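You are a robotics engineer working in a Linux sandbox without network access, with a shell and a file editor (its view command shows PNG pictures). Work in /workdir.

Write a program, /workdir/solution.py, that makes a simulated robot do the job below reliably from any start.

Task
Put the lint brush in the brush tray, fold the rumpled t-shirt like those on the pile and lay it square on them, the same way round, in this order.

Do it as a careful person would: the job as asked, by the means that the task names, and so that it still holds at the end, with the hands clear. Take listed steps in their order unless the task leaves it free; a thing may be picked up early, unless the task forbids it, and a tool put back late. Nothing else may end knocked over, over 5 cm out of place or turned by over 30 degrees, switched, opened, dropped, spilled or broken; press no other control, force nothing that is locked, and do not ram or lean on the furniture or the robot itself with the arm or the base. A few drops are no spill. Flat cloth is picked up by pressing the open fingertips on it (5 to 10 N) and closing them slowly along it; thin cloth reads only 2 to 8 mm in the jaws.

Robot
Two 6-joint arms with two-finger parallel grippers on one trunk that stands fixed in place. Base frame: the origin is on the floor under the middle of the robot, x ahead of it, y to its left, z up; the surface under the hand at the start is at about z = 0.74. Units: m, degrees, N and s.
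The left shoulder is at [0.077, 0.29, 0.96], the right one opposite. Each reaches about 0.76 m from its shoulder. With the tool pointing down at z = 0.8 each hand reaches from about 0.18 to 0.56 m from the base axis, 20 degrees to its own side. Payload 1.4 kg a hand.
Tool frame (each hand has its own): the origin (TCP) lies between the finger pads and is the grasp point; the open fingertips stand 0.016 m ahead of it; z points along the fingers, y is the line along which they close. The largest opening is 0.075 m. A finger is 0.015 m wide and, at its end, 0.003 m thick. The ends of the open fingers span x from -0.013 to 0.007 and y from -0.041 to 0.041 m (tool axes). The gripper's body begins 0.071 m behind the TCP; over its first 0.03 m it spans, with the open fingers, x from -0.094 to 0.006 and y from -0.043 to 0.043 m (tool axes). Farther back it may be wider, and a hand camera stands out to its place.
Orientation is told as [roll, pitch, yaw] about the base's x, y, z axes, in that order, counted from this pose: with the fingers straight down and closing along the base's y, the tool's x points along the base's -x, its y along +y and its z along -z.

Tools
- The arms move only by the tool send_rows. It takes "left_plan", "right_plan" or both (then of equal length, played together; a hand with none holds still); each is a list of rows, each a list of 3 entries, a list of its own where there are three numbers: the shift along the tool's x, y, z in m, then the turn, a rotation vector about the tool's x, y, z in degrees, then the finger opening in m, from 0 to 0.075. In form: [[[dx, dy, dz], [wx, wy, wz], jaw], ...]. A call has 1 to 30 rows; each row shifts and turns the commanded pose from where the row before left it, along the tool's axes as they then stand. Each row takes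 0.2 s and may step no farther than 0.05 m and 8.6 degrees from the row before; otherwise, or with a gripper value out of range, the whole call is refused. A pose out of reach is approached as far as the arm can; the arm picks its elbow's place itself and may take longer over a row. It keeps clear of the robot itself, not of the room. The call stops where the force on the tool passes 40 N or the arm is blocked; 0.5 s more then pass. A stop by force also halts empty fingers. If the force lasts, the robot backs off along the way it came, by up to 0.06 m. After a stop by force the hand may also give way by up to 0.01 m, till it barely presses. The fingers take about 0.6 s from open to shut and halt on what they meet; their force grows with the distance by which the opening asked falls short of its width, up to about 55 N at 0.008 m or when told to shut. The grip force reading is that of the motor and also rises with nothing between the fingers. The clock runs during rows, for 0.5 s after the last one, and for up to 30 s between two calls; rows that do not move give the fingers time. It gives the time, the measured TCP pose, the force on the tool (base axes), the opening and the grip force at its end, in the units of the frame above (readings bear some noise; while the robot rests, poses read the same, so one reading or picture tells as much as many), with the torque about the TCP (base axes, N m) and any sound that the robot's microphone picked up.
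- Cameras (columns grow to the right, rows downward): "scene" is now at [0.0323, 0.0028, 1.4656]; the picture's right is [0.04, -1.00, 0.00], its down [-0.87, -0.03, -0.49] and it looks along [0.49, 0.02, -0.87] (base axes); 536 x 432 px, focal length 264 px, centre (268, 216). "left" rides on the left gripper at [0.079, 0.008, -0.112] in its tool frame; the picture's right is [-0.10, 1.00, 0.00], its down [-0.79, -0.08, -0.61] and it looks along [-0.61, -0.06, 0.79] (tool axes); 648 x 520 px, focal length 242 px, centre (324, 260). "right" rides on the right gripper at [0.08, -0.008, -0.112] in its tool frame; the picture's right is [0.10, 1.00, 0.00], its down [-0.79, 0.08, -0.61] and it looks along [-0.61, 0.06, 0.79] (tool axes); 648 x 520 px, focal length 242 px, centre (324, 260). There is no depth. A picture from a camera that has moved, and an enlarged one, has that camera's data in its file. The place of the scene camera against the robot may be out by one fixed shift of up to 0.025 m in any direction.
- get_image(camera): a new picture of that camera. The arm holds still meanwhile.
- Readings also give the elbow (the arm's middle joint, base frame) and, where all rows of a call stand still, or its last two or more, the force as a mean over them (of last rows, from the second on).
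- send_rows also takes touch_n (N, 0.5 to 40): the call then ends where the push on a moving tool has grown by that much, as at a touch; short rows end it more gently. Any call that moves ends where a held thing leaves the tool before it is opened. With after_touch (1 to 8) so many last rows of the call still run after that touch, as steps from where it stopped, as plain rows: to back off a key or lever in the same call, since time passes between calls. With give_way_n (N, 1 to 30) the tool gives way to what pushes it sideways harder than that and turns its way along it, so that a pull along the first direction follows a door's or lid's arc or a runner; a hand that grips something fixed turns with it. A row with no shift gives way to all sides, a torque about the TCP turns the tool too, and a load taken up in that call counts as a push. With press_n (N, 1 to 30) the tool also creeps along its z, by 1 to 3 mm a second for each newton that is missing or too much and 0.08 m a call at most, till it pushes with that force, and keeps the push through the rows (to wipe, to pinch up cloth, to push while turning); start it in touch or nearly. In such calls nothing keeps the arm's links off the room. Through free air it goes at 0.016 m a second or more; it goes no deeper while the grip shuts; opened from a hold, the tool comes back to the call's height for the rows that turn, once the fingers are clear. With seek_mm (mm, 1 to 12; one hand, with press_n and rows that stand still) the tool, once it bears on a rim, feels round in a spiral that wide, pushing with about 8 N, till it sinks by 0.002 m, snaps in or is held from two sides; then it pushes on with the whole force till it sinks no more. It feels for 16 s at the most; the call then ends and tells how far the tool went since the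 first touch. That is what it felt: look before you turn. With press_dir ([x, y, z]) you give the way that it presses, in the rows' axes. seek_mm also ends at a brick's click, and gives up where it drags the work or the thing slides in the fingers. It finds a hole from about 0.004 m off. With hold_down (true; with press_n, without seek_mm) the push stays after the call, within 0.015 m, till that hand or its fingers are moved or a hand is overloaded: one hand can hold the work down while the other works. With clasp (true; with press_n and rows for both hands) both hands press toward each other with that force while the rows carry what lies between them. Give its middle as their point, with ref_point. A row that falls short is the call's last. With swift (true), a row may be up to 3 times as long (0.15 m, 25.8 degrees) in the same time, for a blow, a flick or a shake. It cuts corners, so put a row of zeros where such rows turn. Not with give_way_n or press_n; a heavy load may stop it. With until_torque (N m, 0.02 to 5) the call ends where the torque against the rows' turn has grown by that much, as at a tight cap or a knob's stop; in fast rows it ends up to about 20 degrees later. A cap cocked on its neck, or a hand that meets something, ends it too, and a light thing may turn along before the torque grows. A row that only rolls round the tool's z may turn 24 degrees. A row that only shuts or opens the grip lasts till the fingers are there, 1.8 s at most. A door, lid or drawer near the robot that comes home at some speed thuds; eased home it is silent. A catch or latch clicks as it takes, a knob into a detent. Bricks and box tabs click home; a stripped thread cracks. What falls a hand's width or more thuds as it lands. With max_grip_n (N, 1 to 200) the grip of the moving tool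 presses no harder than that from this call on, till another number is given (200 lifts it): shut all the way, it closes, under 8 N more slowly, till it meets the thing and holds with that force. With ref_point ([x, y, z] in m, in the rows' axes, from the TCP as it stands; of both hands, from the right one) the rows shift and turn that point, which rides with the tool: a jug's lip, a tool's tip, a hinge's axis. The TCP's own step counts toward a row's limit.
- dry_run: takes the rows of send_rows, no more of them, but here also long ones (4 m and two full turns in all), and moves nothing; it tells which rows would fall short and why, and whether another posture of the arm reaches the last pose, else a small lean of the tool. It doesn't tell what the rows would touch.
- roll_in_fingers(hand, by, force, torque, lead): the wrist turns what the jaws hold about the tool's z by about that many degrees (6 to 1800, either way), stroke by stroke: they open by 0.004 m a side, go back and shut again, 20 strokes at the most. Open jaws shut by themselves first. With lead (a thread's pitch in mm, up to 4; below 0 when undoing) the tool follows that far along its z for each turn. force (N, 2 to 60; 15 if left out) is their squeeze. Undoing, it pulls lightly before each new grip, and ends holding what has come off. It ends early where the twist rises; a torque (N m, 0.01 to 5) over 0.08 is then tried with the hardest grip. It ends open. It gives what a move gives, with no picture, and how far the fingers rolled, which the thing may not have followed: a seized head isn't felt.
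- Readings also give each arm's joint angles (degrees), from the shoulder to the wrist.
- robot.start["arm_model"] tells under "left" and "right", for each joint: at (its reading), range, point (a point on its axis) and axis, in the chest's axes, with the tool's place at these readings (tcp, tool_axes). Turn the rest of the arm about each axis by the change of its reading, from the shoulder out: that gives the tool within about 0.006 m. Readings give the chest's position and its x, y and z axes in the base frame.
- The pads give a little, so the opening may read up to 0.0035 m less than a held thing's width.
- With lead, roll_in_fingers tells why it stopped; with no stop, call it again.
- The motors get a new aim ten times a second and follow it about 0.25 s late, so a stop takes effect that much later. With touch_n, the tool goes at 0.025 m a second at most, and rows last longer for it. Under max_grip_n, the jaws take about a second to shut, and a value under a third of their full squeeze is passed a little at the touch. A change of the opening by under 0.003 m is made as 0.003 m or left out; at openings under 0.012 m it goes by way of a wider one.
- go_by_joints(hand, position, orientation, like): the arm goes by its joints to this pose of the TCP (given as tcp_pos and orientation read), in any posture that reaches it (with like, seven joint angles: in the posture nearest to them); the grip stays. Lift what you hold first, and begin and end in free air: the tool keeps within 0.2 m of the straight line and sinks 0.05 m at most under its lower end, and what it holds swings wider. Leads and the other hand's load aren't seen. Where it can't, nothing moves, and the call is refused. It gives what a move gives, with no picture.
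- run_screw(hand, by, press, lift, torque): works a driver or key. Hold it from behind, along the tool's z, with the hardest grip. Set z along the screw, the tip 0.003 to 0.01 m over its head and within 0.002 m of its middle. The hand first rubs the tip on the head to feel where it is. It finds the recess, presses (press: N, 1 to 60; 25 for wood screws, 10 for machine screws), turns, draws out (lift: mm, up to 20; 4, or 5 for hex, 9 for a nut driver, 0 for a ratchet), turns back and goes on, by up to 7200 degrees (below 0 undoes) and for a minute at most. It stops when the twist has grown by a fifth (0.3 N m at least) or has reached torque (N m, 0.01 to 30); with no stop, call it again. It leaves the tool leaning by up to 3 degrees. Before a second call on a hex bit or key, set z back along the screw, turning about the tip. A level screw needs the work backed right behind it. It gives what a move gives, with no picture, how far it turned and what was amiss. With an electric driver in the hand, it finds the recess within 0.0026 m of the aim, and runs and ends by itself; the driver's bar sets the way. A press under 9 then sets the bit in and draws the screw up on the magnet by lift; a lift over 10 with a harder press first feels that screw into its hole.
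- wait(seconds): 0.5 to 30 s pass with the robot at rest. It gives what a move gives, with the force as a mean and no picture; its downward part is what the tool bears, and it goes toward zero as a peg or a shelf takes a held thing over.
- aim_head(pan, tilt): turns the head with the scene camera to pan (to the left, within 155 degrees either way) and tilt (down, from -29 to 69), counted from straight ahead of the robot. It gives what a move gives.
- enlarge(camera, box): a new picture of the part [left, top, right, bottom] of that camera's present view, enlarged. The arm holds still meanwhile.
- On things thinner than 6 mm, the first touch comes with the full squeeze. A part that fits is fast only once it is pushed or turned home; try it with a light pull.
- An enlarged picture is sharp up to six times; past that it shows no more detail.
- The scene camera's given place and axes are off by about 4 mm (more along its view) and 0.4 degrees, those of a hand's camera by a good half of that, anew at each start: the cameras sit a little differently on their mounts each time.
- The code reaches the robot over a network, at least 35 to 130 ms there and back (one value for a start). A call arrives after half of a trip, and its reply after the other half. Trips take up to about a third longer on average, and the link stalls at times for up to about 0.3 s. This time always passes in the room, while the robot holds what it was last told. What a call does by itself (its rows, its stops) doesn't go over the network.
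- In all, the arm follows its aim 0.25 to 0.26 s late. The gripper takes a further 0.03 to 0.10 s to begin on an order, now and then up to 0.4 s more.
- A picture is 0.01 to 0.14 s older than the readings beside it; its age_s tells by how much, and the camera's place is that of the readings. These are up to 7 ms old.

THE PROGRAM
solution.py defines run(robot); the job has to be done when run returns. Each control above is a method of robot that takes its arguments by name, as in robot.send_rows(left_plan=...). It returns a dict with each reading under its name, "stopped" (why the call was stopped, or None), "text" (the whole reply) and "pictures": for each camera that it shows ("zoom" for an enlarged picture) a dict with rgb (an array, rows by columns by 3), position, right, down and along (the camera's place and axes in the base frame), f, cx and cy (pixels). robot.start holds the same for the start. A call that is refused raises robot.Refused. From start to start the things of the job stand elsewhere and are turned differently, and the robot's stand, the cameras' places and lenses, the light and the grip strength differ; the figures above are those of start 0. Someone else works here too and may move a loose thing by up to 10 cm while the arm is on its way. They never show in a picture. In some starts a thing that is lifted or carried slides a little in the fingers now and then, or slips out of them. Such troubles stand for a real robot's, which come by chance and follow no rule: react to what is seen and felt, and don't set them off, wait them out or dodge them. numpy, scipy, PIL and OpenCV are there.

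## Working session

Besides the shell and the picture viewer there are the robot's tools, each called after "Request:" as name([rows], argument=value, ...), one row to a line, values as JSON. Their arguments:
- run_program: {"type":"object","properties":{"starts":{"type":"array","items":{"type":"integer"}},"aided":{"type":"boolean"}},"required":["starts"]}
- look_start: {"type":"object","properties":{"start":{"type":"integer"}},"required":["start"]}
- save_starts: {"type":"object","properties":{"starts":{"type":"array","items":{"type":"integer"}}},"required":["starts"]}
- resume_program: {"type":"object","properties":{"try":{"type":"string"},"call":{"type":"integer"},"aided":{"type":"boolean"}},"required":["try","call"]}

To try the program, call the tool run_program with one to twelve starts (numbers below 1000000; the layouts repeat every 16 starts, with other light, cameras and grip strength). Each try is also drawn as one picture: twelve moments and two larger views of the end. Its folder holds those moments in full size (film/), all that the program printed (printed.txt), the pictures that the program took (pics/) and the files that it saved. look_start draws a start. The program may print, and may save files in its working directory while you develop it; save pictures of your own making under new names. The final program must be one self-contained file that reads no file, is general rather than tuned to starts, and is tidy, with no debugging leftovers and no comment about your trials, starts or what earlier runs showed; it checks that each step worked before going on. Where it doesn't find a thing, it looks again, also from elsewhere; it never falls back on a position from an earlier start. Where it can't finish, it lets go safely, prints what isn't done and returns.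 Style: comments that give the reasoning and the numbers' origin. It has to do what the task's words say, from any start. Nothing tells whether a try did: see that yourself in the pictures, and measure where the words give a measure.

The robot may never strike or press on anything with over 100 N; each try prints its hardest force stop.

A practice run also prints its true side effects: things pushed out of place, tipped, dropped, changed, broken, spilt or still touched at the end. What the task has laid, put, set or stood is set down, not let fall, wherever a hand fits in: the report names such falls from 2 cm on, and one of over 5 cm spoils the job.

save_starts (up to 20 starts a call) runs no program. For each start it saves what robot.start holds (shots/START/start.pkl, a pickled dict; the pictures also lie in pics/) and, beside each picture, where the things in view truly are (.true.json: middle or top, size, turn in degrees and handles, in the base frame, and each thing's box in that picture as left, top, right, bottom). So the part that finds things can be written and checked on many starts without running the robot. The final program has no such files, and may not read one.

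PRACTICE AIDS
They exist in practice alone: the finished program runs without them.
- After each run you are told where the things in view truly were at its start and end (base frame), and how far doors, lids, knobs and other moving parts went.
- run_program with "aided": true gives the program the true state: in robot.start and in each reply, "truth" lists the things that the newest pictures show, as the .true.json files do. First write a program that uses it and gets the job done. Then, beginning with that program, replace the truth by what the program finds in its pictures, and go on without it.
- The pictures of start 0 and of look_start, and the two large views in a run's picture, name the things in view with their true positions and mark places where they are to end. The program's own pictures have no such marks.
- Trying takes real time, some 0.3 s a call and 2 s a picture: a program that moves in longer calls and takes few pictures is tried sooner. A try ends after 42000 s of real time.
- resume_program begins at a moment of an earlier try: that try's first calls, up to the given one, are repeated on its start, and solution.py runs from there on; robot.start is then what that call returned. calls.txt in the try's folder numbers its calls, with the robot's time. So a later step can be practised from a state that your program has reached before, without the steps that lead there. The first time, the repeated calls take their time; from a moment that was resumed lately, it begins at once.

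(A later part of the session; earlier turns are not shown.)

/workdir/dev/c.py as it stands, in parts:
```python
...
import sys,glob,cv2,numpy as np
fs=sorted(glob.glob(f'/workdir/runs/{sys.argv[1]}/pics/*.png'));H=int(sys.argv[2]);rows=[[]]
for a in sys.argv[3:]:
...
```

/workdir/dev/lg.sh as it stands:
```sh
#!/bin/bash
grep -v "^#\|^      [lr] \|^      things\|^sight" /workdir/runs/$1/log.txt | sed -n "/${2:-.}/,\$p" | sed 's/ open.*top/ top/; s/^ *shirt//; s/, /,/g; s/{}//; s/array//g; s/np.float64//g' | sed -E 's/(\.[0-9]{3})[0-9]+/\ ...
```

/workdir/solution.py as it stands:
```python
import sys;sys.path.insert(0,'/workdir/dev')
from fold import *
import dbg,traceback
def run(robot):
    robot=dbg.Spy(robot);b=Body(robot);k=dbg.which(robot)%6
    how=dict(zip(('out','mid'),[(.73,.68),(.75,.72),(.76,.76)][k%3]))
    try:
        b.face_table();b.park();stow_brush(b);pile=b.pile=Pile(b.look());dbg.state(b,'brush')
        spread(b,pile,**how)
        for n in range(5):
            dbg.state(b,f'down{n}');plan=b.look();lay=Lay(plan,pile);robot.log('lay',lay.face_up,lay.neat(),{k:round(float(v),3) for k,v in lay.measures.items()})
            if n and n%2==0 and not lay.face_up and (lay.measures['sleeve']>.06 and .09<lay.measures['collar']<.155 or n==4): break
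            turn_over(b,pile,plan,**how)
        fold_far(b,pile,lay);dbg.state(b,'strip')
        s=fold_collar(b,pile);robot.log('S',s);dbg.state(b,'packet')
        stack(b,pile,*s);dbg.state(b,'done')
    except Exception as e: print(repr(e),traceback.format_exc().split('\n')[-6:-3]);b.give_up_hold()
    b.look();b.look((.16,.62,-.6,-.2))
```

View /workdir/view/b.png

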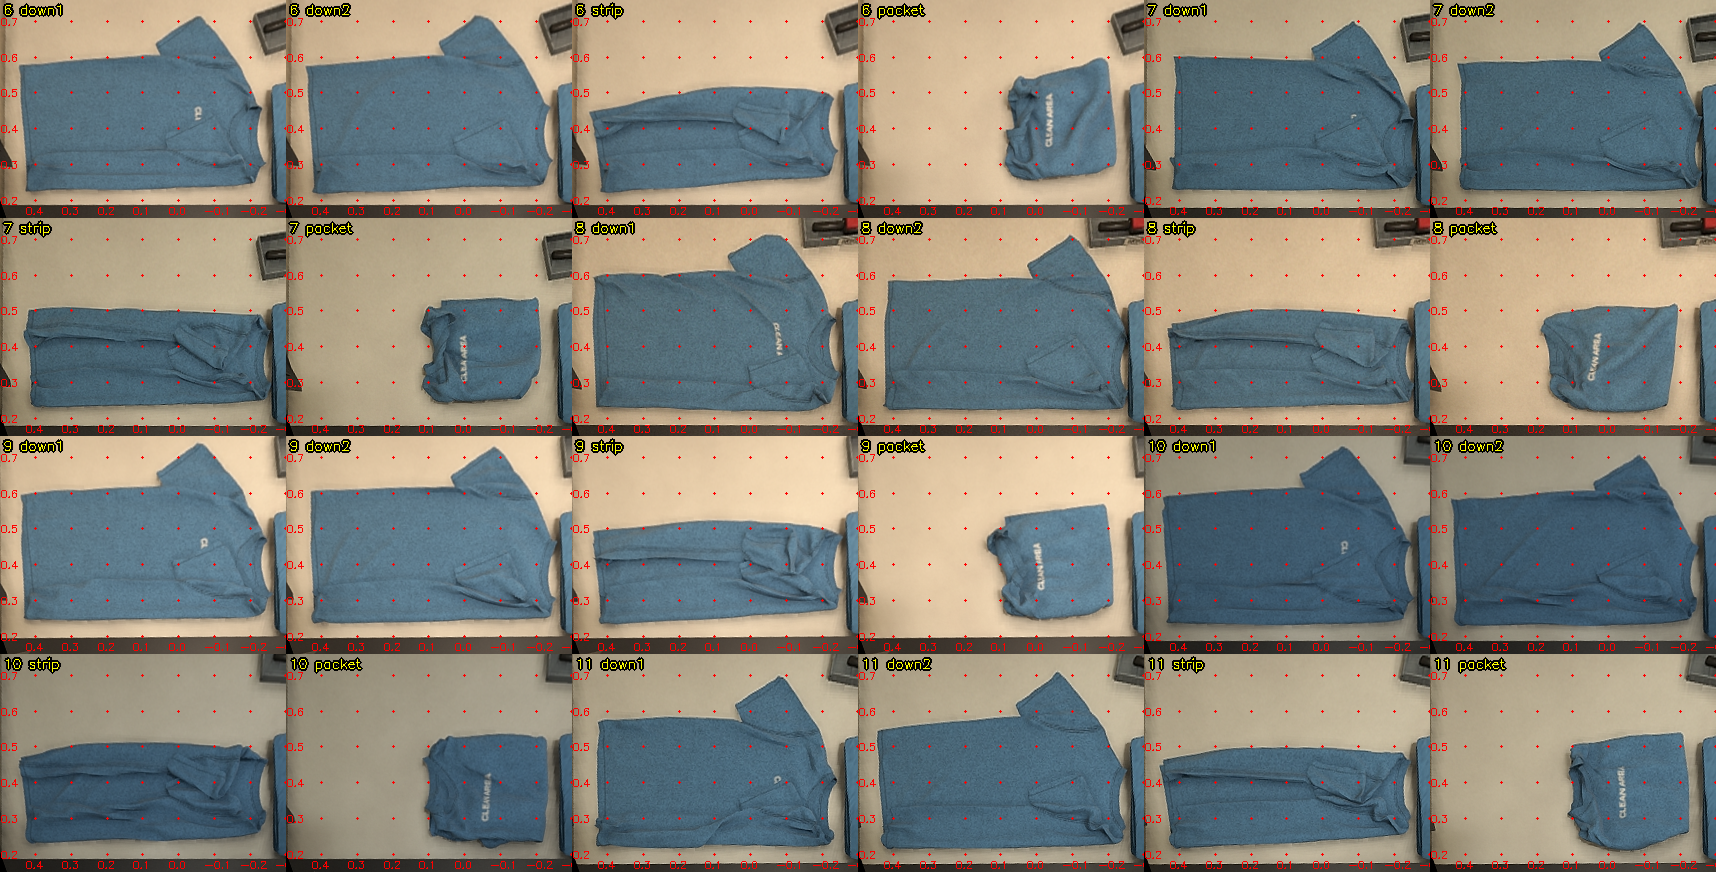

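View /workdir/view/a.png

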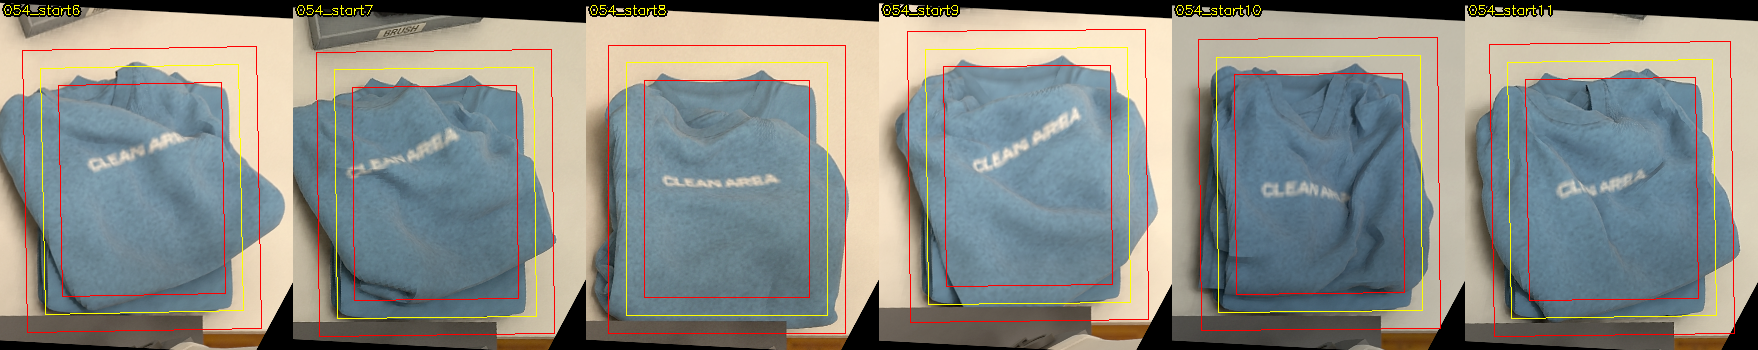

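```bash
cd /workdir; cat > dev/seq.py <<'E'
"""seq.py run tag H k:l,t,r,b ... : per start one column (or with ROW=1 one row) of the k-th scene/zoom pictures after a state"""
import sys,glob,re,os,cv2,numpy as np
run,tag,H=sys.argv[1],sys.argv[2],int(sys.argv[3]);out=[];cam=os.environ.get('CAM','scene')
for d in sorted(glob.glob(f'/workdir/runs/{run}*'),key=lambda d:(d.split('_start')[0],int(d.split('start')[-1]))):
    if os.environ.get('S') and d.split('start')[-1] not in os.environ['S'].split(','): continue
    txt=open(d+'/log.txt').read();m=re.search(tag,txt,re.M)
    fs=sorted([f for f in glob.glob(d+'/pics/*.png') if re.search('scene|zoom' if cam=='scene' else cam,f.split('/')[-1])],key=lambda f:int(f.split('/')[-1].split('_')[0]))
    if not m: continue
    k0=len(re.findall(r"#\d+ \w+ \{'camera': '(?:"+cam+")'",txt[:m.start()]));row=[]
    for a in sys.argv[4:]:
        k,_,b=a.partition(':');b=[float(v) for v in b.split(',')] if b else [0,0,1,1]
        if k0+int(k)>=len(fs): continue
        f=fs[k0+int(k)];i=cv2.imread(f);h,w=i.shape[:2];g=225/np.percentile(i,92);i=i[int(b[1]*h):int(b[3]*h),int(b[0]*w):int(b[2]*w)];s=H/i.shape[0 if os.environ.get('ROW') else 1]
        i=np.clip(255*(g*cv2.resize(i,None,fx=s,fy=s,interpolation=cv2.INTER_CUBIC if s>1 else cv2.INTER_AREA)/255.)**.85,0,255).astype(np.uint8)
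        cv2.putText(i,d.split('start')[-1]+' '+f.split('/')[-1][:-4],(3,14),0,.45,(0,0,255),1);row.append(i)
    out.append(np.hstack(row) if os.environ.get('ROW') else np.vstack(row))
ax=1 if os.environ.get('ROW') else 0;M=max(o.shape[ax] for o in out)
out=[np.pad(o,[(0,M-o.shape[a] if a==ax else 0) for a in range(3)]) for o in out]
cv2.imwrite('/workdir/view/'+os.environ.get('O','a')+'.png',np.concatenate(out,1-ax))
E
python3 dev/seq.py 054 '== state packet' 300 1:.25,.2,.75,.95 2 3:.45,.25,1,.8 4
```

```text
(no output)
```

View /workdir/view/a.png

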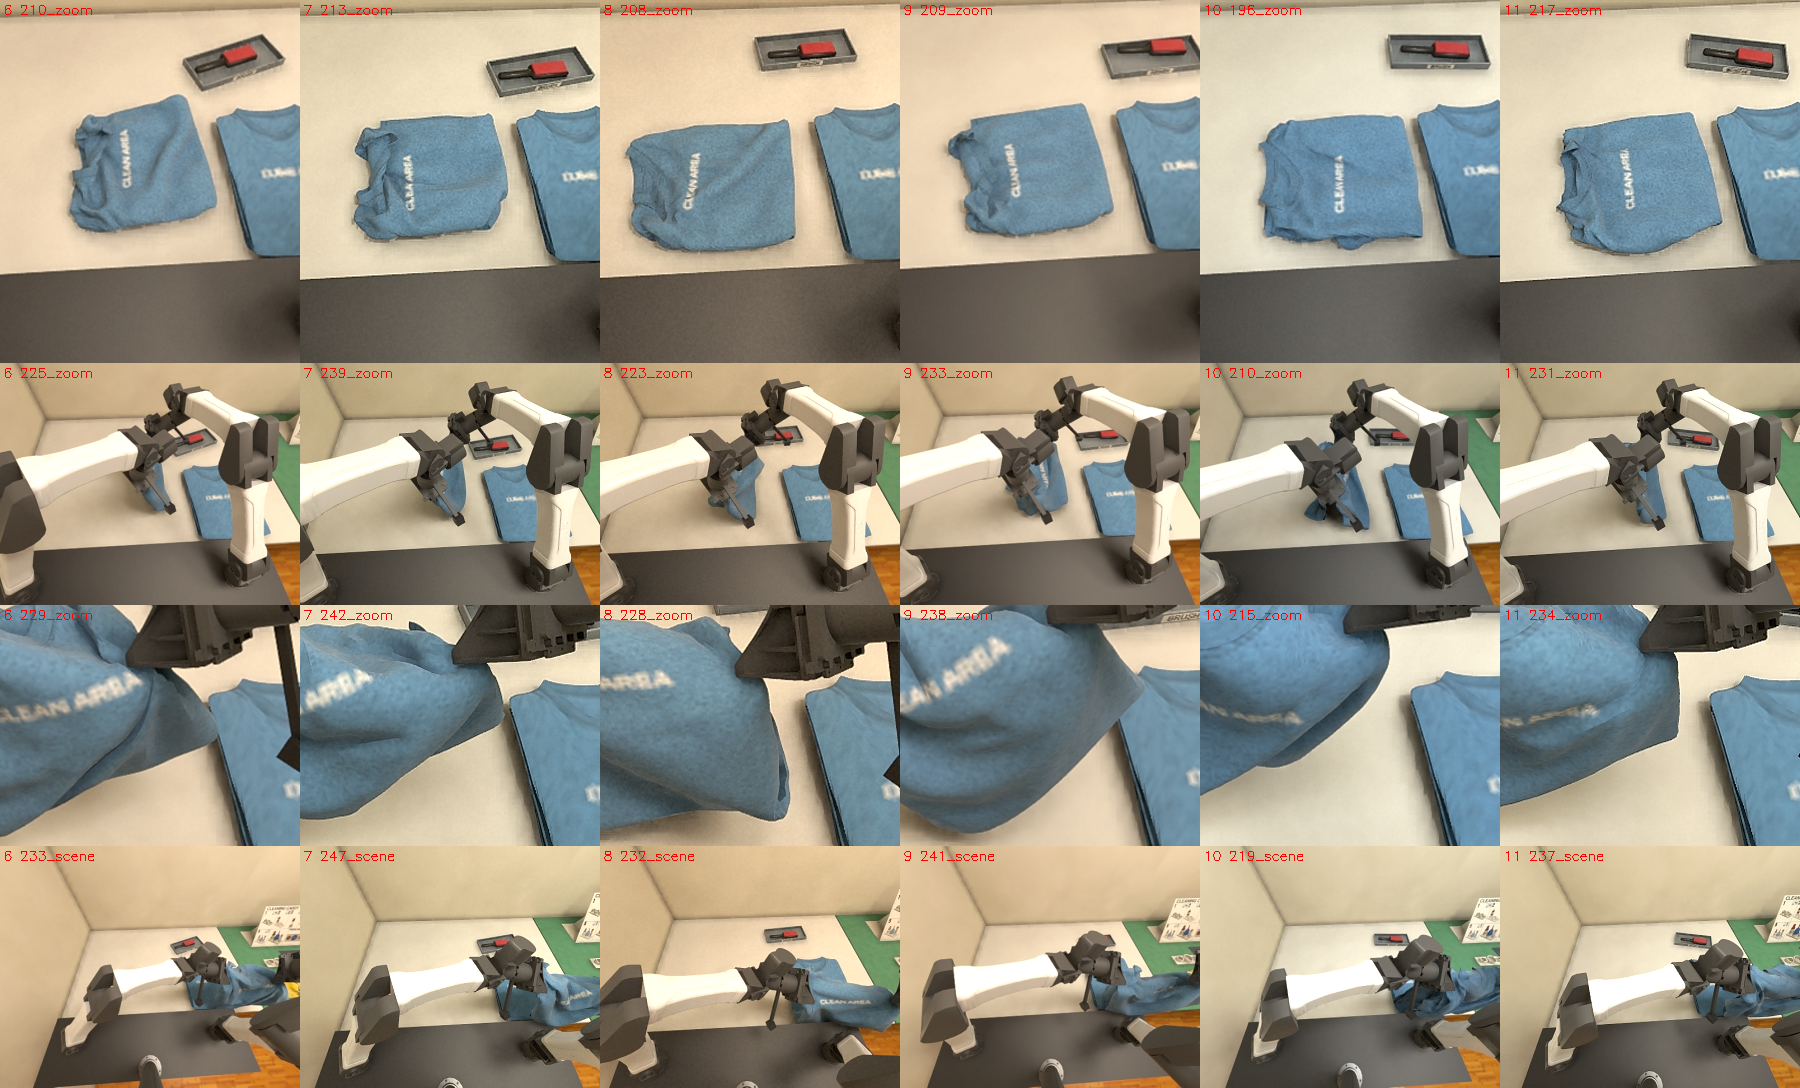

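```bash
cd /workdir; for s in 6 7 8 9 10 11; do echo "== $s"; sed -n '/^packet/,/^carry/p' runs/054_start$s/log.txt | grep -v "things" | awk '/^sight|^pinched/{if($1=="pinched"&&!p){print a5;print a4};p=($1=="pinched");print} /shirt/{print}{a5=a4;a4=a3;a3=a2;a2=a1;a1=$0}' | sed 's/ open.*top/ top/;s/, /,/g'| cut -c1-150; done; CAM='left|right' python3 dev/seq.py 054 '== state packet' 300 0:.15,.1,.85,.8 1:.15,.1,.85,.8; O=b python3 dev/seq.py 054 '== state packet' 300 3; python3 -c "
import cv2,numpy as np
cv2.imwrite('view/a.png',np.vstack([cv2.imread('view/a.png'),cv2.imread('view/b.png')]))"
```

```text
== 6
sight left [0.3   0.006] [-0.005 -0.009] 0.024
sight right [ 0.493 -0.002] [-0.006  0.022] 0.06
      l [0.3075,0.0033,0.768] [-19.0,34.0,59.5] F [1.1,0.4,4.8] w 0.007 g 39.3
      r [0.4928,0.0134,0.7635] [5.8,-41.3,80.6] F [0.3,-2.7,7.5] w 0.006 g 34.1
pinched left deep 0.0591 of 0.047 width 0.0066
pinched right deep 0.0425 of 0.046 width 0.0059
      shirt [[0.399,-0.007,0.918],[0.49,0.008,0.907],[0.429,-0.063,0.856],[0.4,-0.048,0.864]] neck [0.459,-0.012,0.929] top 0.999 {}
      shirt [[0.395,0.036,1.041],[0.417,-0.052,0.991],[0.357,-0.032,0.942],[0.378,0.017,0.993]] neck [0.449,0.018,1.023] top 1.099 {}
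== 7
sight left [0.277 0.029] [ 0.006 -0.005] 0.029
sight right [0.496 0.013] [0.016 0.005] 0.034
      l [0.2862,0.0229,0.7678] [-20.1,34.3,59.4] F [-0.9,0.9,2.2] w 0.0064 g 42.6
      r [0.5125,0.022,0.7627] [6.3,-43.6,79.8] F [1.5,-0.1,2.2] w 0.002 g 34.8
pinched left deep 0.0376 of 0.03 width 0.0064
pinched right deep 0.0302 of 0.03 width 0.002
sight right [0.489 0.013] [0.008 0.003] 0.053
      r [0.4986,0.0083,0.7589] [4.2,-43.8,81.5] F [5.2,-1.4,8.3] w 0.0132 g 1.4
#203 send_rows {'right_plan': 3} t=326.9 real=4694
pinched right deep 0.0383 of 0.037 width 0.004
      shirt [[0.363,0.01,0.918],[0.509,-0.003,0.886],[0.399,-0.03,0.883],[0.351,-0.059,0.839]] neck [0.434,0.021,0.942] top 1.017 {}
      shirt [[0.39,0.061,1.054],[0.421,-0.079,0.982],[0.362,0.011,1.001],[0.361,0.04,0.956]] neck [0.448,0.088,1.023] top 1.123 {}
== 8
sight left [0.268 0.028] [-0.001 -0.021] 0.016
sight right [0.479 0.01 ] [-0.002  0.004] 0.022
      l [0.2726,0.0241,0.774] [-19.1,34.8,59.2] F [0.5,1.1,1.6] w 0.0068 g 41.5
      r [0.4828,0.0235,0.7653] [6.7,-35.4,80.2] F [-1.8,-1.7,1.9] w 0.0045 g 34.8
pinched left deep 0.0569 of 0.05 width 0.0066
pinched right deep 0.0263 of 0.03 width 0.0044
      shirt [[0.52,-0.01,0.794],[0.499,-0.02,0.924],[0.479,-0.033,0.832],[0.373,0.038,0.886]] neck [0.409,0.067,0.923] top 1.032 {}
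      shirt [[0.502,-0.12,0.747],[0.406,-0.089,1.0],[0.388,-0.082,0.896],[0.432,0.082,0.972]] neck [0.45,0.064,1.02] top 1.111 {}
== 9
sight left [0.291 0.047] [-0.011  0.001] 0.012
sight right [0.507 0.036] [-0.019 -0.001] 0.03
      l [0.2864,0.0636,0.7665] [-11.3,33.5,64.8] F [-2.5,1.4,4.7] w 0.0073 g 29.7
      r [0.487,0.032,0.7597] [6.9,-42.8,78.9] F [4.9,0.6,0.6] w 0.0023 g 31.5
pinched left deep 0.0395 of 0.0365 width 0.0069
pinched right deep 0.0311 of 0.03 width 0.0023
sight right [0.5   0.037] [-0.023  0.009] 0.028
      r [0.4792,0.0437,0.7563] [4.2,-44.2,81.3] F [3.7,-1.2,8.7] w 0.0122 g 3.6
#197 send_rows {'right_plan': 3} t=323.5 real=4063
pinched right deep 0.0359 of 0.037 width 0.005
      shirt [[0.494,0.077,0.78],[0.514,0.032,0.886],[0.446,-0.015,0.813],[0.336,0.054,0.832]] neck [0.398,0.047,0.885] top 0.975 {}
      shirt [[0.491,-0.146,0.745],[0.411,-0.105,1.005],[0.341,-0.049,0.935],[0.447,0.079,0.983]] neck [0.432,0.034,1.027] top 1.117 {}
== 10
sight left [0.271 0.028] [-0.001  0.005] 0.022
sight right [0.486 0.03 ] [-0.006  0.02 ] 0.052
      l [0.2768,0.0373,0.7523] [-16.5,32.5,61.7] F [-0.9,0.8,4.5] w 0.0065 g 44.3
      r [0.4783,0.0456,0.7687] [7.5,-39.2,79.3] F [3.6,-1.2,12.0] w 0.0053 g 34.0
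pinched left deep 0.0461 of 0.0375 width 0.0063
pinched right deep 0.0402 of 0.0365 width 0.0051
      shirt [[0.332,0.046,0.945],[0.305,0.091,0.742],[0.496,-0.028,0.772],[0.232,-0.036,0.844]] neck [0.413,0.031,0.963] top 1.004 {}
      shirt [[0.41,0.145,1.101],[0.353,0.188,0.842],[0.399,-0.083,0.917],[0.358,0.139,0.978]] neck [0.404,0.006,1.111] top 1.155 {}
== 11
sight left [0.269 0.019] [0.01  0.003] 0.017
sight right [0.483 0.012] [0.008 0.014] 0.021
      l [0.2892,0.0255,0.7567] [-14.5,33.0,62.2] F [-1.7,0.8,4.6] w 0.0067 g 43.9
      r [0.4905,0.0278,0.7631] [6.0,-34.9,80.4] F [-5.3,-5.2,9.7] w 0.0046 g 32.9
pinched left deep 0.0628 of 0.05 width 0.0066
pinched right deep 0.0317 of 0.03 width 0.0046
      shirt [[0.399,0.022,0.927],[0.484,0.035,0.924],[0.399,-0.033,0.866],[0.334,-0.051,0.858]] neck [0.415,0.04,0.94] top 1.003 {}
      shirt [[0.4,0.036,1.08],[0.434,-0.05,1.028],[0.388,-0.007,0.941],[0.37,0.055,0.979]] neck [0.42,0.042,1.069] top 1.136 {}
```

View /workdir/view/a.png

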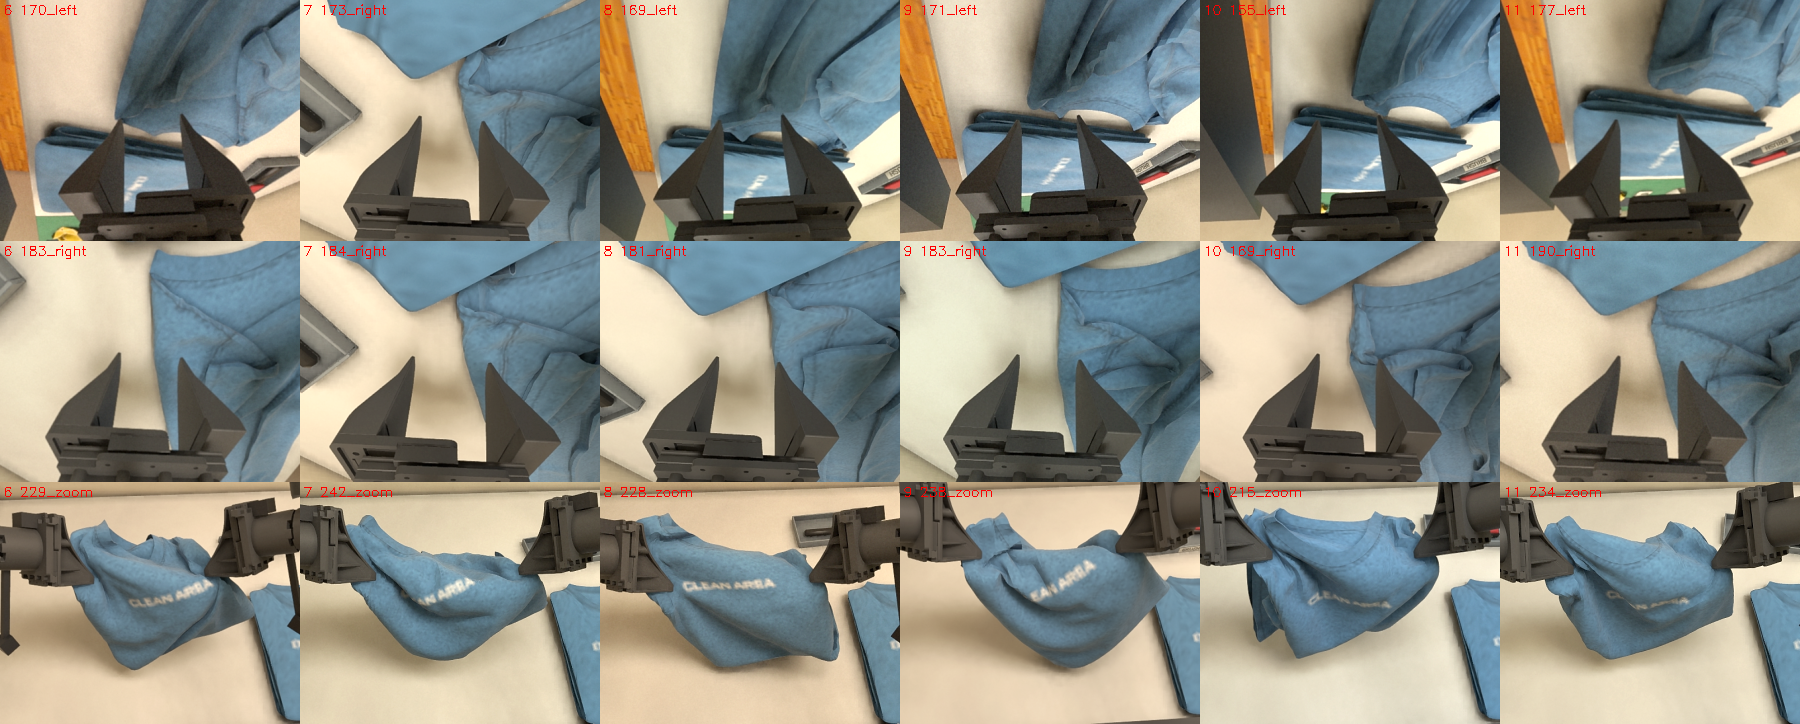

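```bash
cd /workdir; sed -n 1,200p dev/planD.py | cut -c1-210 | tail -55; for r in $(ls runs | cut -c1-3 | uniq); do d=$(ls -d runs/${r}_* | head -1); echo $r $(ls -d runs/${r}_* | wc -l) $(grep -o "from [a-zA-Z]* import \*" $d/solution.py | cut -d' ' -f2) $(grep -o "[a-z_]*(b,[a-z]*" $d/solution.py | cut -d'(' -f1 | uniq | tr '\n' ' '); done | tail -34; ls *.md dev/*.md dev/*.txt 2>/dev/null
```

```text
    body.robot.get_image(camera="scene")
    line.yaws = {"left": -20, "right": 20}
    far = near + width - 0.008
    line.move([(near + 0.05, turn - 0.045, 0.008), (near + width / 2 + bulge / 2, TABLE + width / 2 + bulge / 2, lag), (far - 0.04, TABLE + 0.075, lag + 0.005), (far, 0.78, lag + 0.015), (far, 0.756, lag + 0.02
              step=[0.02, 0.025, 0.025, 0.02, 0.02])
    body.release({"left": 0.008 * Y, "right": -0.008 * Y})
    body.park()


def fold_onto_pile(body, pile, length=0.365):
    plan = body.look()
    mask = shirt_mask(plan, pile.mask)
    edge, near, far, axis, across = strip_of(plan, mask)
    middle = (near[0] + far[0]) / 2
    middle = middle + axis * ((edge @ axis).min() + length - middle @ axis)
    sides = ends_of_line(plan, mask, middle, across)
    body.robot.log('strip', round(bearing(near[1]), 1), round(bearing(far[1]), 1), round((far[0] - near[0]) @ across, 3), round(np.ptp(edge @ axis), 3), sides)
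    grips = {"left": Grip(sides[1], -across, bearing(across) - 80, 0.01, 0.048, dip=5), "right": Grip(sides[0], across, -57, 0.008, 0.048, dip=5, lean=28)}
    spots = take(body, plan, pile, grips)
    carry_folded(body, pile, spots, length)


def carry_folded(body, pile, spots, length):
    span = np.linalg.norm(spots["right"] - spots["left"]) + 0.004
    mid = (spots["left"] + spots["right"]) / 2
    ahead = heading(wrap(pile.yaw, 180))
    first, last = bearing(spots["left"] - spots["right"]), bearing(ahead) + 90
    end = pile.middle + body.offset() - (length / 2 - 0.008) * ahead
    touch = end + (length - 0.008) * ahead
    body.robot.log('carry', spots, end, touch, span)

    def go(stops, step, **how):
        ways = {h: [] for h in HANDS}
        for xy, z, turn, left, right in stops:
            ways["left"].append((at(xy + span / 2 * heading(turn), z), left, None))
            ways["right"].append((at(xy - span / 2 * heading(turn), z), right, None))
        body.go(ways, step=step, **how)

    high = PILE_TOP + length + 0.035
    go([(mid - [0, 0.06], 0.83, first, attitude(-80), attitude(-57, 30, 115)), (mid - [0.01, 0.19], 0.99, first + 5, attitude(-75), attitude(-45, 30, 80)),
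        (np.array([0.38, -0.24]), high, 25, attitude(-60), attitude(-25, 30, 30))], 0.03)
    body.robot.get_image(camera="scene")
    go([(np.array([0.44, -0.34]), high, 60, attitude(-35), attitude(0, 30)), (touch - 0.03 * ahead, high, last, attitude(-20), attitude(20, 40))], 0.03, rest=2)
    body.robot.get_image(camera="scene")
    body.robot.get_image(camera="right")
    go([(touch, PILE_TOP + length + 0.01, last, attitude(-20), attitude(20, 40)), (touch, PILE_TOP + length - 0.02, last, attitude(-20), attitude(20, 40))], 0.015)
    body.robot.get_image(camera="scene")
    L = lambda back: tilt(back, 180) @ tilt(40, -90) @ attitude(-15)
    Rr = lambda back: tilt(back, 180) @ tilt(15, 90) @ attitude(25)
    go([(touch - 0.17 * ahead, PILE_TOP + length - 0.17, last, L(0), Rr(0)), (end + 0.06 * ahead, PILE_TOP + 0.1, last, L(25), Rr(20)),
        (end, PILE_TOP + 0.045, last, L(30), Rr(25)), (end, PILE_TOP + 0.018, last, L(30), Rr(25))], [0.025, 0.025, 0.02, 0.015])
    body.robot.get_image(camera="scene")
    body.release({"left": 0.012 * Y, "right": -0.012 * Y})
    body.go({"left": (np.array([0.3, 0.0, 0.98]), attitude(-45), None), "right": (np.array([0.27, -0.52, 0.96]), attitude(-10), None)})
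    body.park()
021 1 cloth restore fold_over state stack state
022 3 cloth
023 1 cloth restore fold_over state stack state
024 1 cloth restore fold_over state stack state
025 1 cloth restore pleat state fold_hem state stack state
026 1 cloth
027 1 cloth restore
028 1 cloth restore pleat state fold_hem state stack state
029 1 cloth restore pleat state fold_hem state stack state
030 1 cloth restore carry
031 6 cloth state spread state turn_over state turn_over state fold_far state pleat state fold_hem state stack state
032 6 planD state spread state turn_over state hang lay_strip state fold_onto_pile state
033 1 planQ restore fold_far state fold_collar state stack state
034 1 planQ restore fold_far state fold_collar state stack state
035 1 planQ restore fold_far state fold_collar state stack state
036 1 planP restore fold_far state pleat state fold_hem state stack state
037 1 planP restore fold_hem state stack state
038 1 planP restore fold_hem state stack state
039 1 planP restore fold_hem state stack state
040 1 planP restore stack state
041 1 planP restore stack state
042 1 planP restore stack state
043 1 planP restore stack state
044 1 planP restore fold_hem state stack state
045 1 planP restore fold_hem state stack state
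046 1 planP restore fold_hem state stack state
047 6 planP state spread state turn_over fold_far state pleat state fold_hem state stack state
048 6 planP state spread state turn_over fold_far state pleat state fold_hem state stack state tug state
049 1 planQ restore fold_collar state stack state
050 1 planQ restore fold_collar state stack state
051 1 planQ restore fold_collar state stack state
052 1 planQ restore fold_collar state stack state
053 1 planQ restore take
054 6 fold state spread state turn_over fold_far state fold_collar state stack state
```

```bash
cd /workdir; python3 - <<'E'
import cv2,glob,numpy as np
rows=[]
for pats,ks in((['032_*'],(-4,-3,-2,-1)),(['047_start[0124]','048_start[34]'],(-1,))):
  ds=sorted(sum([glob.glob('runs/'+p) for p in pats],[]))
  for k in ks:
    r=[]
    for d in ds:
        f=sorted(glob.glob(d+'/film/*.png'))[k];i=cv2.imread(f);h,w=i.shape[:2]
        i=i[int(.35*h):int(.78*h),int(.52*w):int(.92*w)] if k==-1 else i[int(.15*h):int(.78*h),int(.2*w):int(.92*w)]
        i=cv2.resize(i,None,fx=300/i.shape[1],fy=300/i.shape[1],interpolation=cv2.INTER_CUBIC);cv2.putText(i,d[5:]+' '+f[-8:-4],(3,14),0,.45,(0,0,255),1);r.append(i)
    rows.append(np.hstack(r))
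cv2.imwrite('view/a.png',np.vstack(rows))
E
cat dev/planU.py | cut -c1-200 | tail -22; grep -l planU runs/*/solution.py
```

```text
        take(body, plan, pile, {"left": grips["left"]})
        body.must({"left": (None, tilt(48, -100) @ attitude(-85), None)})
        take(body, plan, pile, {"right": grips["right"]})
        self.pair = Pair(body, (body.touch["right"] - body.touch["left"])[:2] @ across + 0.004)
        mid = (body.touch["left"] + body.touch["right"])[:2] / 2
        self.ahead = heading(wrap(pile.yaw, 180))
        self.left = np.array([-self.ahead[1], self.ahead[0]])
        self.middle = pile.middle + body.offset() + (grips["right"].got - grips["left"].got) / 2 * self.left
        self.go([(mid + 0.025 * axis, 0.85, turned, (-85, 55, 0), (90, 5, 0)), (mid + 0.07 * axis, 0.95, turned, (-85, 72, 0), (80, 0, 10)), (mid + 0.12 * axis, 1.1, turned - 10, (-85, 80, 0), (65, 0,
        body.robot.get_image(camera="scene")
        self.go([(np.array([0.42, -0.03]), 1.25, -80, (-85, 85, 10), (-25, 70, 30)), (np.array([0.42, -0.05]), 1.36, -90, (-85, 95, 15), (-90, 80, 45))], 0.04)
        body.robot.get_image(camera="scene")

    def go(self, stops, step, **how):
        """Attitudes: the roll of the fingers, their lean, and its bearing counted forward from inward."""
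        self.pair.move([(xy, z, turn, attitude(l[0] + l[2], l[1], l[2] - 90), attitude(r[0] - r[2], r[1], 90 - r[2])) for xy, z, turn, l, r in stops], step, **how)

    def over(self, stops, step=0.04, **how):
        """stops: distance ahead of the pile's middle and height over its top."""
        self.go([(self.middle + x * self.ahead, PILE_TOP + h, bearing(self.ahead) - 90,
                  (np.interp(h, [0.03, 0.15, 0.4], [-35, -50, -80]), np.interp(h, [0.03, 0.35, 0.64], [56, 80, 135]), np.interp(x, [-0.18, 0.1], [5 + 20 * h, 20])),
                  (np.interp(h, [0.03, 0.35, 0.64], [-125, -60, -75]), np.interp(h, [0.03, 0.35, 0.64], [16, 45, 115]), np.interp(h, [0.03, 0.35], [20, 85]))) for x, h in stops], step, **how)Traceback (most recent call last):
  File "<stdin>", line 8, in <module>
IndexError: list index out of range
```

View /workdir/view/a.png

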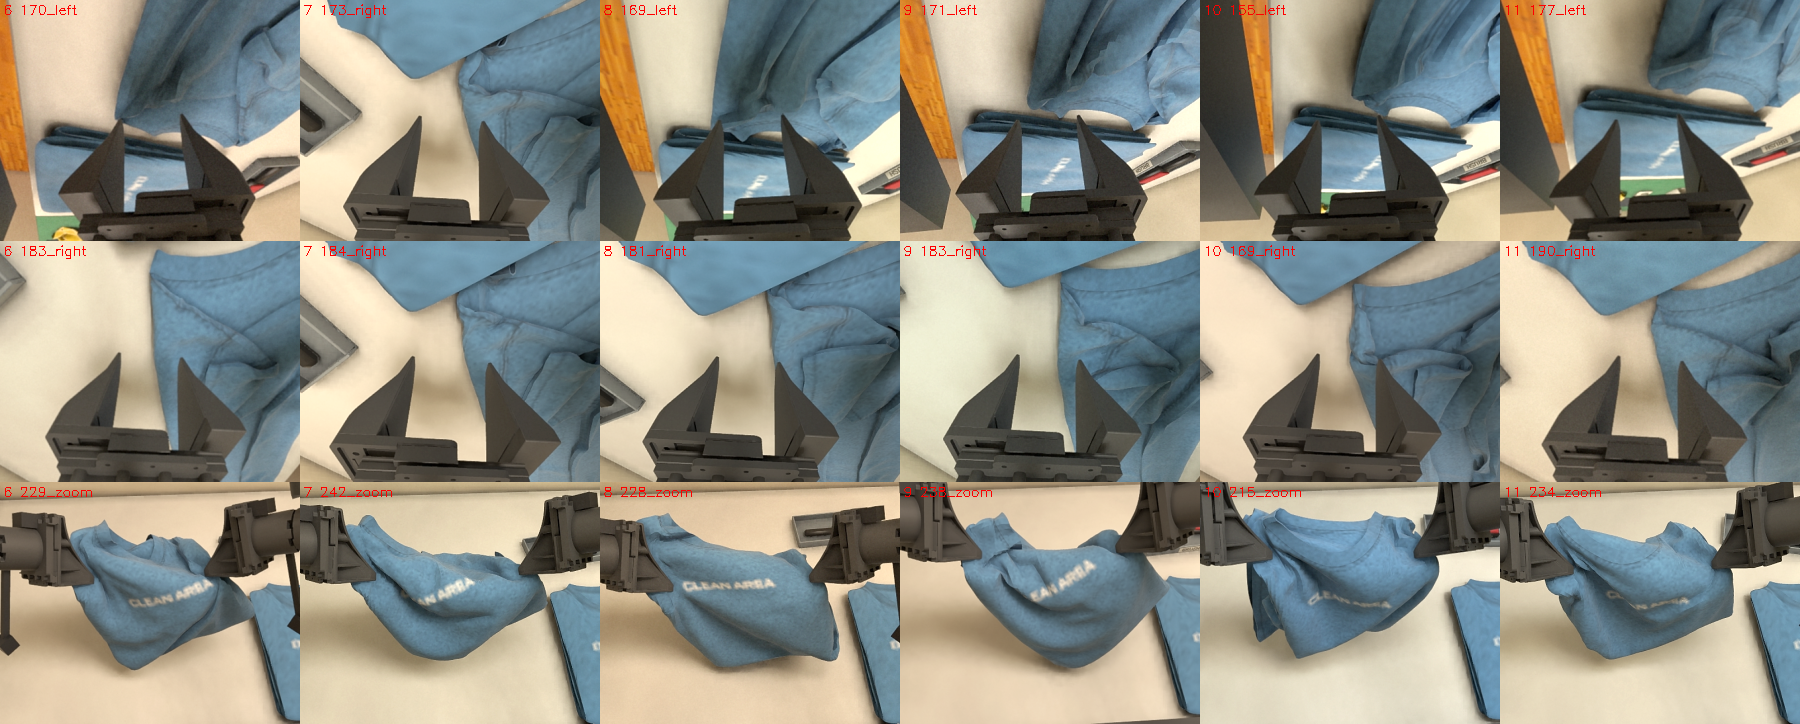

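```bash
cd /workdir; ls runs/032_start0 runs/020_start0 runs/048_start3; for r in $(ls runs | cut -c1-3 | uniq); do d=$(ls -d runs/${r}_* | head -1); echo $r $(ls -d runs/${r}_* | wc -l) $(ls $d/film.png 2>/dev/null | wc -l) $(ls $d/film 2>/dev/null | wc -l) $(grep -o "[a-z_]*(b[,)]" $d/solution.py | cut -d'(' -f1 | grep -v "state\|restore" | uniq | tr '\n' ' '); done | head -22; ls -t view | head -30; cat runs/022_start*/solution.py | head -30 | cut -c1-220
```

```text
runs/020_start0:
calls.txt
film.png
log.txt
printed.txt
solution.py
state_brush.pkl
state_down.pkl
state_flat.pkl
state_strip.pkl
state_up.pkl

runs/032_start0:
calls.txt
film.png
log.txt
printed.txt
solution.py
state_brush.pkl
state_done.pkl
state_down.pkl
state_strip.pkl
state_up.pkl

runs/048_start3:
calls.txt
film.png
log.txt
printed.txt
solution.py
state_brush.pkl
state_down0.pkl
state_down1.pkl
state_down2.pkl
state_packet.pkl
state_pleat.pkl
state_strip.pkl
002 1 1 0
003 1 1 0
004 1 1 0
005 8 1 0
006 3 1 0 stow_brush look
007 6 1 0 stow_brush look
008 6 1 0 look stow_brush spread fold_sides stack look
009 6 1 0 look stow_brush spread fold_sides stack look
010 6 1 0 look stow_brush spread fold_sides stack look
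011 1 1 0 release look
012 1 1 0 release look
013 6 1 0
014 1 1 0 release look
015 6 1 0 look release look
016 6 1 0 stow_brush spread turn_over
017 1 1 0 take
018 6 1 0 stow_brush spread fold_far fold_over stack
019 3 1 0
020 6 1 0 stow_brush spread turn_over fold_far fold_over stack
021 1 1 0 fold_over stack
022 3 1 0
023 1 1 0 fold_over stack
a.png
b.png
c.png
s035.png
s031.png
s029.png
s024.png
s023.png
s020.png
c3.png
c2.png
c1.png
import sys;sys.path.insert(0,'/workdir/dev')
from cloth import *
import dbg,traceback,pickle,time
def rows_of(start,track):
    p,R=start;rows=[]
    for p2,R2 in track:
        rows.append([(R.T@(p2-p-TIP*(R2[:,2]-R[:,2]))).tolist(),Rotation.from_matrix(R.T@R2).as_rotvec(degrees=True).tolist(),0.04]);p,R=p2,R2
    return rows
def run(robot):
    n=dbg.which(robot);b=Body(robot);rng=np.random.default_rng(n)
    b.park()
    b.go({'left':(np.array([.36,0,.95]),attitude(-30),.04)})
    out=[];t0=time.time();h='left'
    def ok(h,p,R): return b.reach[h].slack(p,R)>.003
    while len(out)<500 and time.time()-t0<400:
        xy=np.array([rng.uniform(.2,.31),rng.uniform(-.28,-.15) if n<2 else rng.uniform(-.15,.42)])
        R1=attitude(rng.choice([rng.uniform(-110,50),rng.uniform(-185,50)]),rng.uniform(0,35),rng.uniform(-200,-20) if n<2 else rng.uniform(-180,180))
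        p,R=b.aim[h];w=Rotation.from_matrix(R.T@R1).as_rotvec();via=at(xy+[.02,.02],.88)
        tr=[(p+(via-p)*s,R@spin(w*s)) for s in np.arange(1,11)/10]+[(at(xy,z),R1) for z in np.linspace(.85,.72,20)]
        if not all(ok(h,*q) for q in tr): continue
        try: r=robot.dry_run(left_plan=rows_of(b.aim[h],tr))
        except robot.Refused as e: r={'text':'REFUSED '+str(e)}
        out.append((tr,r['text']))
    print(len(out),time.time()-t0)
    pickle.dump(out,open('probe.pkl','wb'))
import sys;sys.path.insert(0,'/workdir/dev')
from cloth import *
import dbg,traceback,pickle,time
def rows_of(start,track):
    p,R=start;rows=[]
```

```bash
cd /workdir; python3 -c "
import cv2;i=cv2.imread('runs/032_start0/film.png');print(i.shape);cv2.imwrite('view/a.png',cv2.resize(i,None,fx=.4,fy=.4,interpolation=cv2.INTER_AREA))"; cat runs/018_start0/solution.py | cut -c1-200; cat runs/032_start0/solution.py | cut -c1-200
```

```text
(1000, 1280, 3)
import sys;sys.path.insert(0,'/workdir/dev')
from cloth import *
import dbg,traceback
def run(robot):
    n=dbg.which(robot)%6;robot=dbg.Spy(robot);b=Body(robot);b.face_table();b.park()
    try:
        stow_brush(b);dbg.state(b,'brush')
        pile=Pile(b.look());b.pile=pile
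        spread(b,pile,from_tip=[.2,.2,.19,.19,.18,.21][n],inset=[.005,.012,.005,.012,.008,.008][n],line_yaw=[-20,-35][n%2]);dbg.state(b,'flat')
        fold_far(b,pile);dbg.state(b,'strip')
        fold_over(b,pile);dbg.state(b,'packet')
        stack(b,pile);dbg.state(b,'done')
    except Exception as e: print(repr(e),traceback.format_exc().split('\n')[-6:-3]);return
    b.look();b.look((.16,.62,-.6,-.2))
import sys;sys.path.insert(0,'/workdir/dev')
from planD import *
import dbg,traceback
def run(robot):
    n=dbg.which(robot)%6;robot=dbg.Spy(robot);b=Body(robot);b.face_table();b.park()
    try:
        stow_brush(b);dbg.state(b,'brush')
        pile=Pile(b.look());b.pile=pile
        spread(b,pile);dbg.state(b,'down')
        turn_over(b,pile);dbg.state(b,'up')
        line=hang(b,pile)
        lay_strip(b,line,**[dict(),dict(bulge=.07),dict(out=.66),dict(low=-.015,bulge=.07),dict(out=.66,bulge=.07),dict(low=.01,bulge=0)][n]);dbg.state(b,'strip')
        fold_onto_pile(b,pile);dbg.state(b,'done')
    except Exception as e: print(repr(e),traceback.format_exc().split('\n')[-6:-3]);b.give_up_hold()
    b.look();b.look((.16,.62,-.6,-.2))
```

View /workdir/view/a.png

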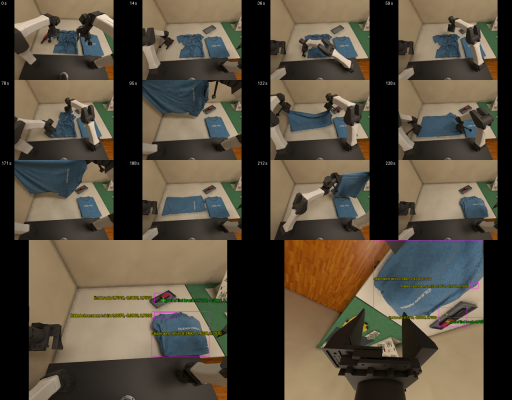

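```bash
cd /workdir; python3 - <<'E'
import cv2,glob,numpy as np
rows=[]
for pats,boxes in((['032_*'],[(360,400,600,600),(680,400,920,600),(320,710,500,880)]),(['047_start[0124]','048_start[34]'],[(320,710,500,880)]),(['020_*'],[(320,710,500,880)])):
  ds=sorted(sum([glob.glob('runs/'+p) for p in pats],[]))
  for l,t,r_,b in boxes:
    r=[]
    for d in ds:
        i=cv2.imread(d+'/film.png')[t:b,l+(50 if t>700 else 0):r_+(50 if t>700 else 0)]
        i=cv2.resize(i,None,fx=290/i.shape[1],fy=290/i.shape[1],interpolation=cv2.INTER_CUBIC);i=(255*(i/255.)**.65).astype(np.uint8);cv2.putText(i,d[5:],(3,14),0,.45,(0,0,255),1);r.append(i)
    rows.append(np.hstack(r))
cv2.imwrite('view/a.png',np.vstack(rows))
E
```

```text
(no output)
```

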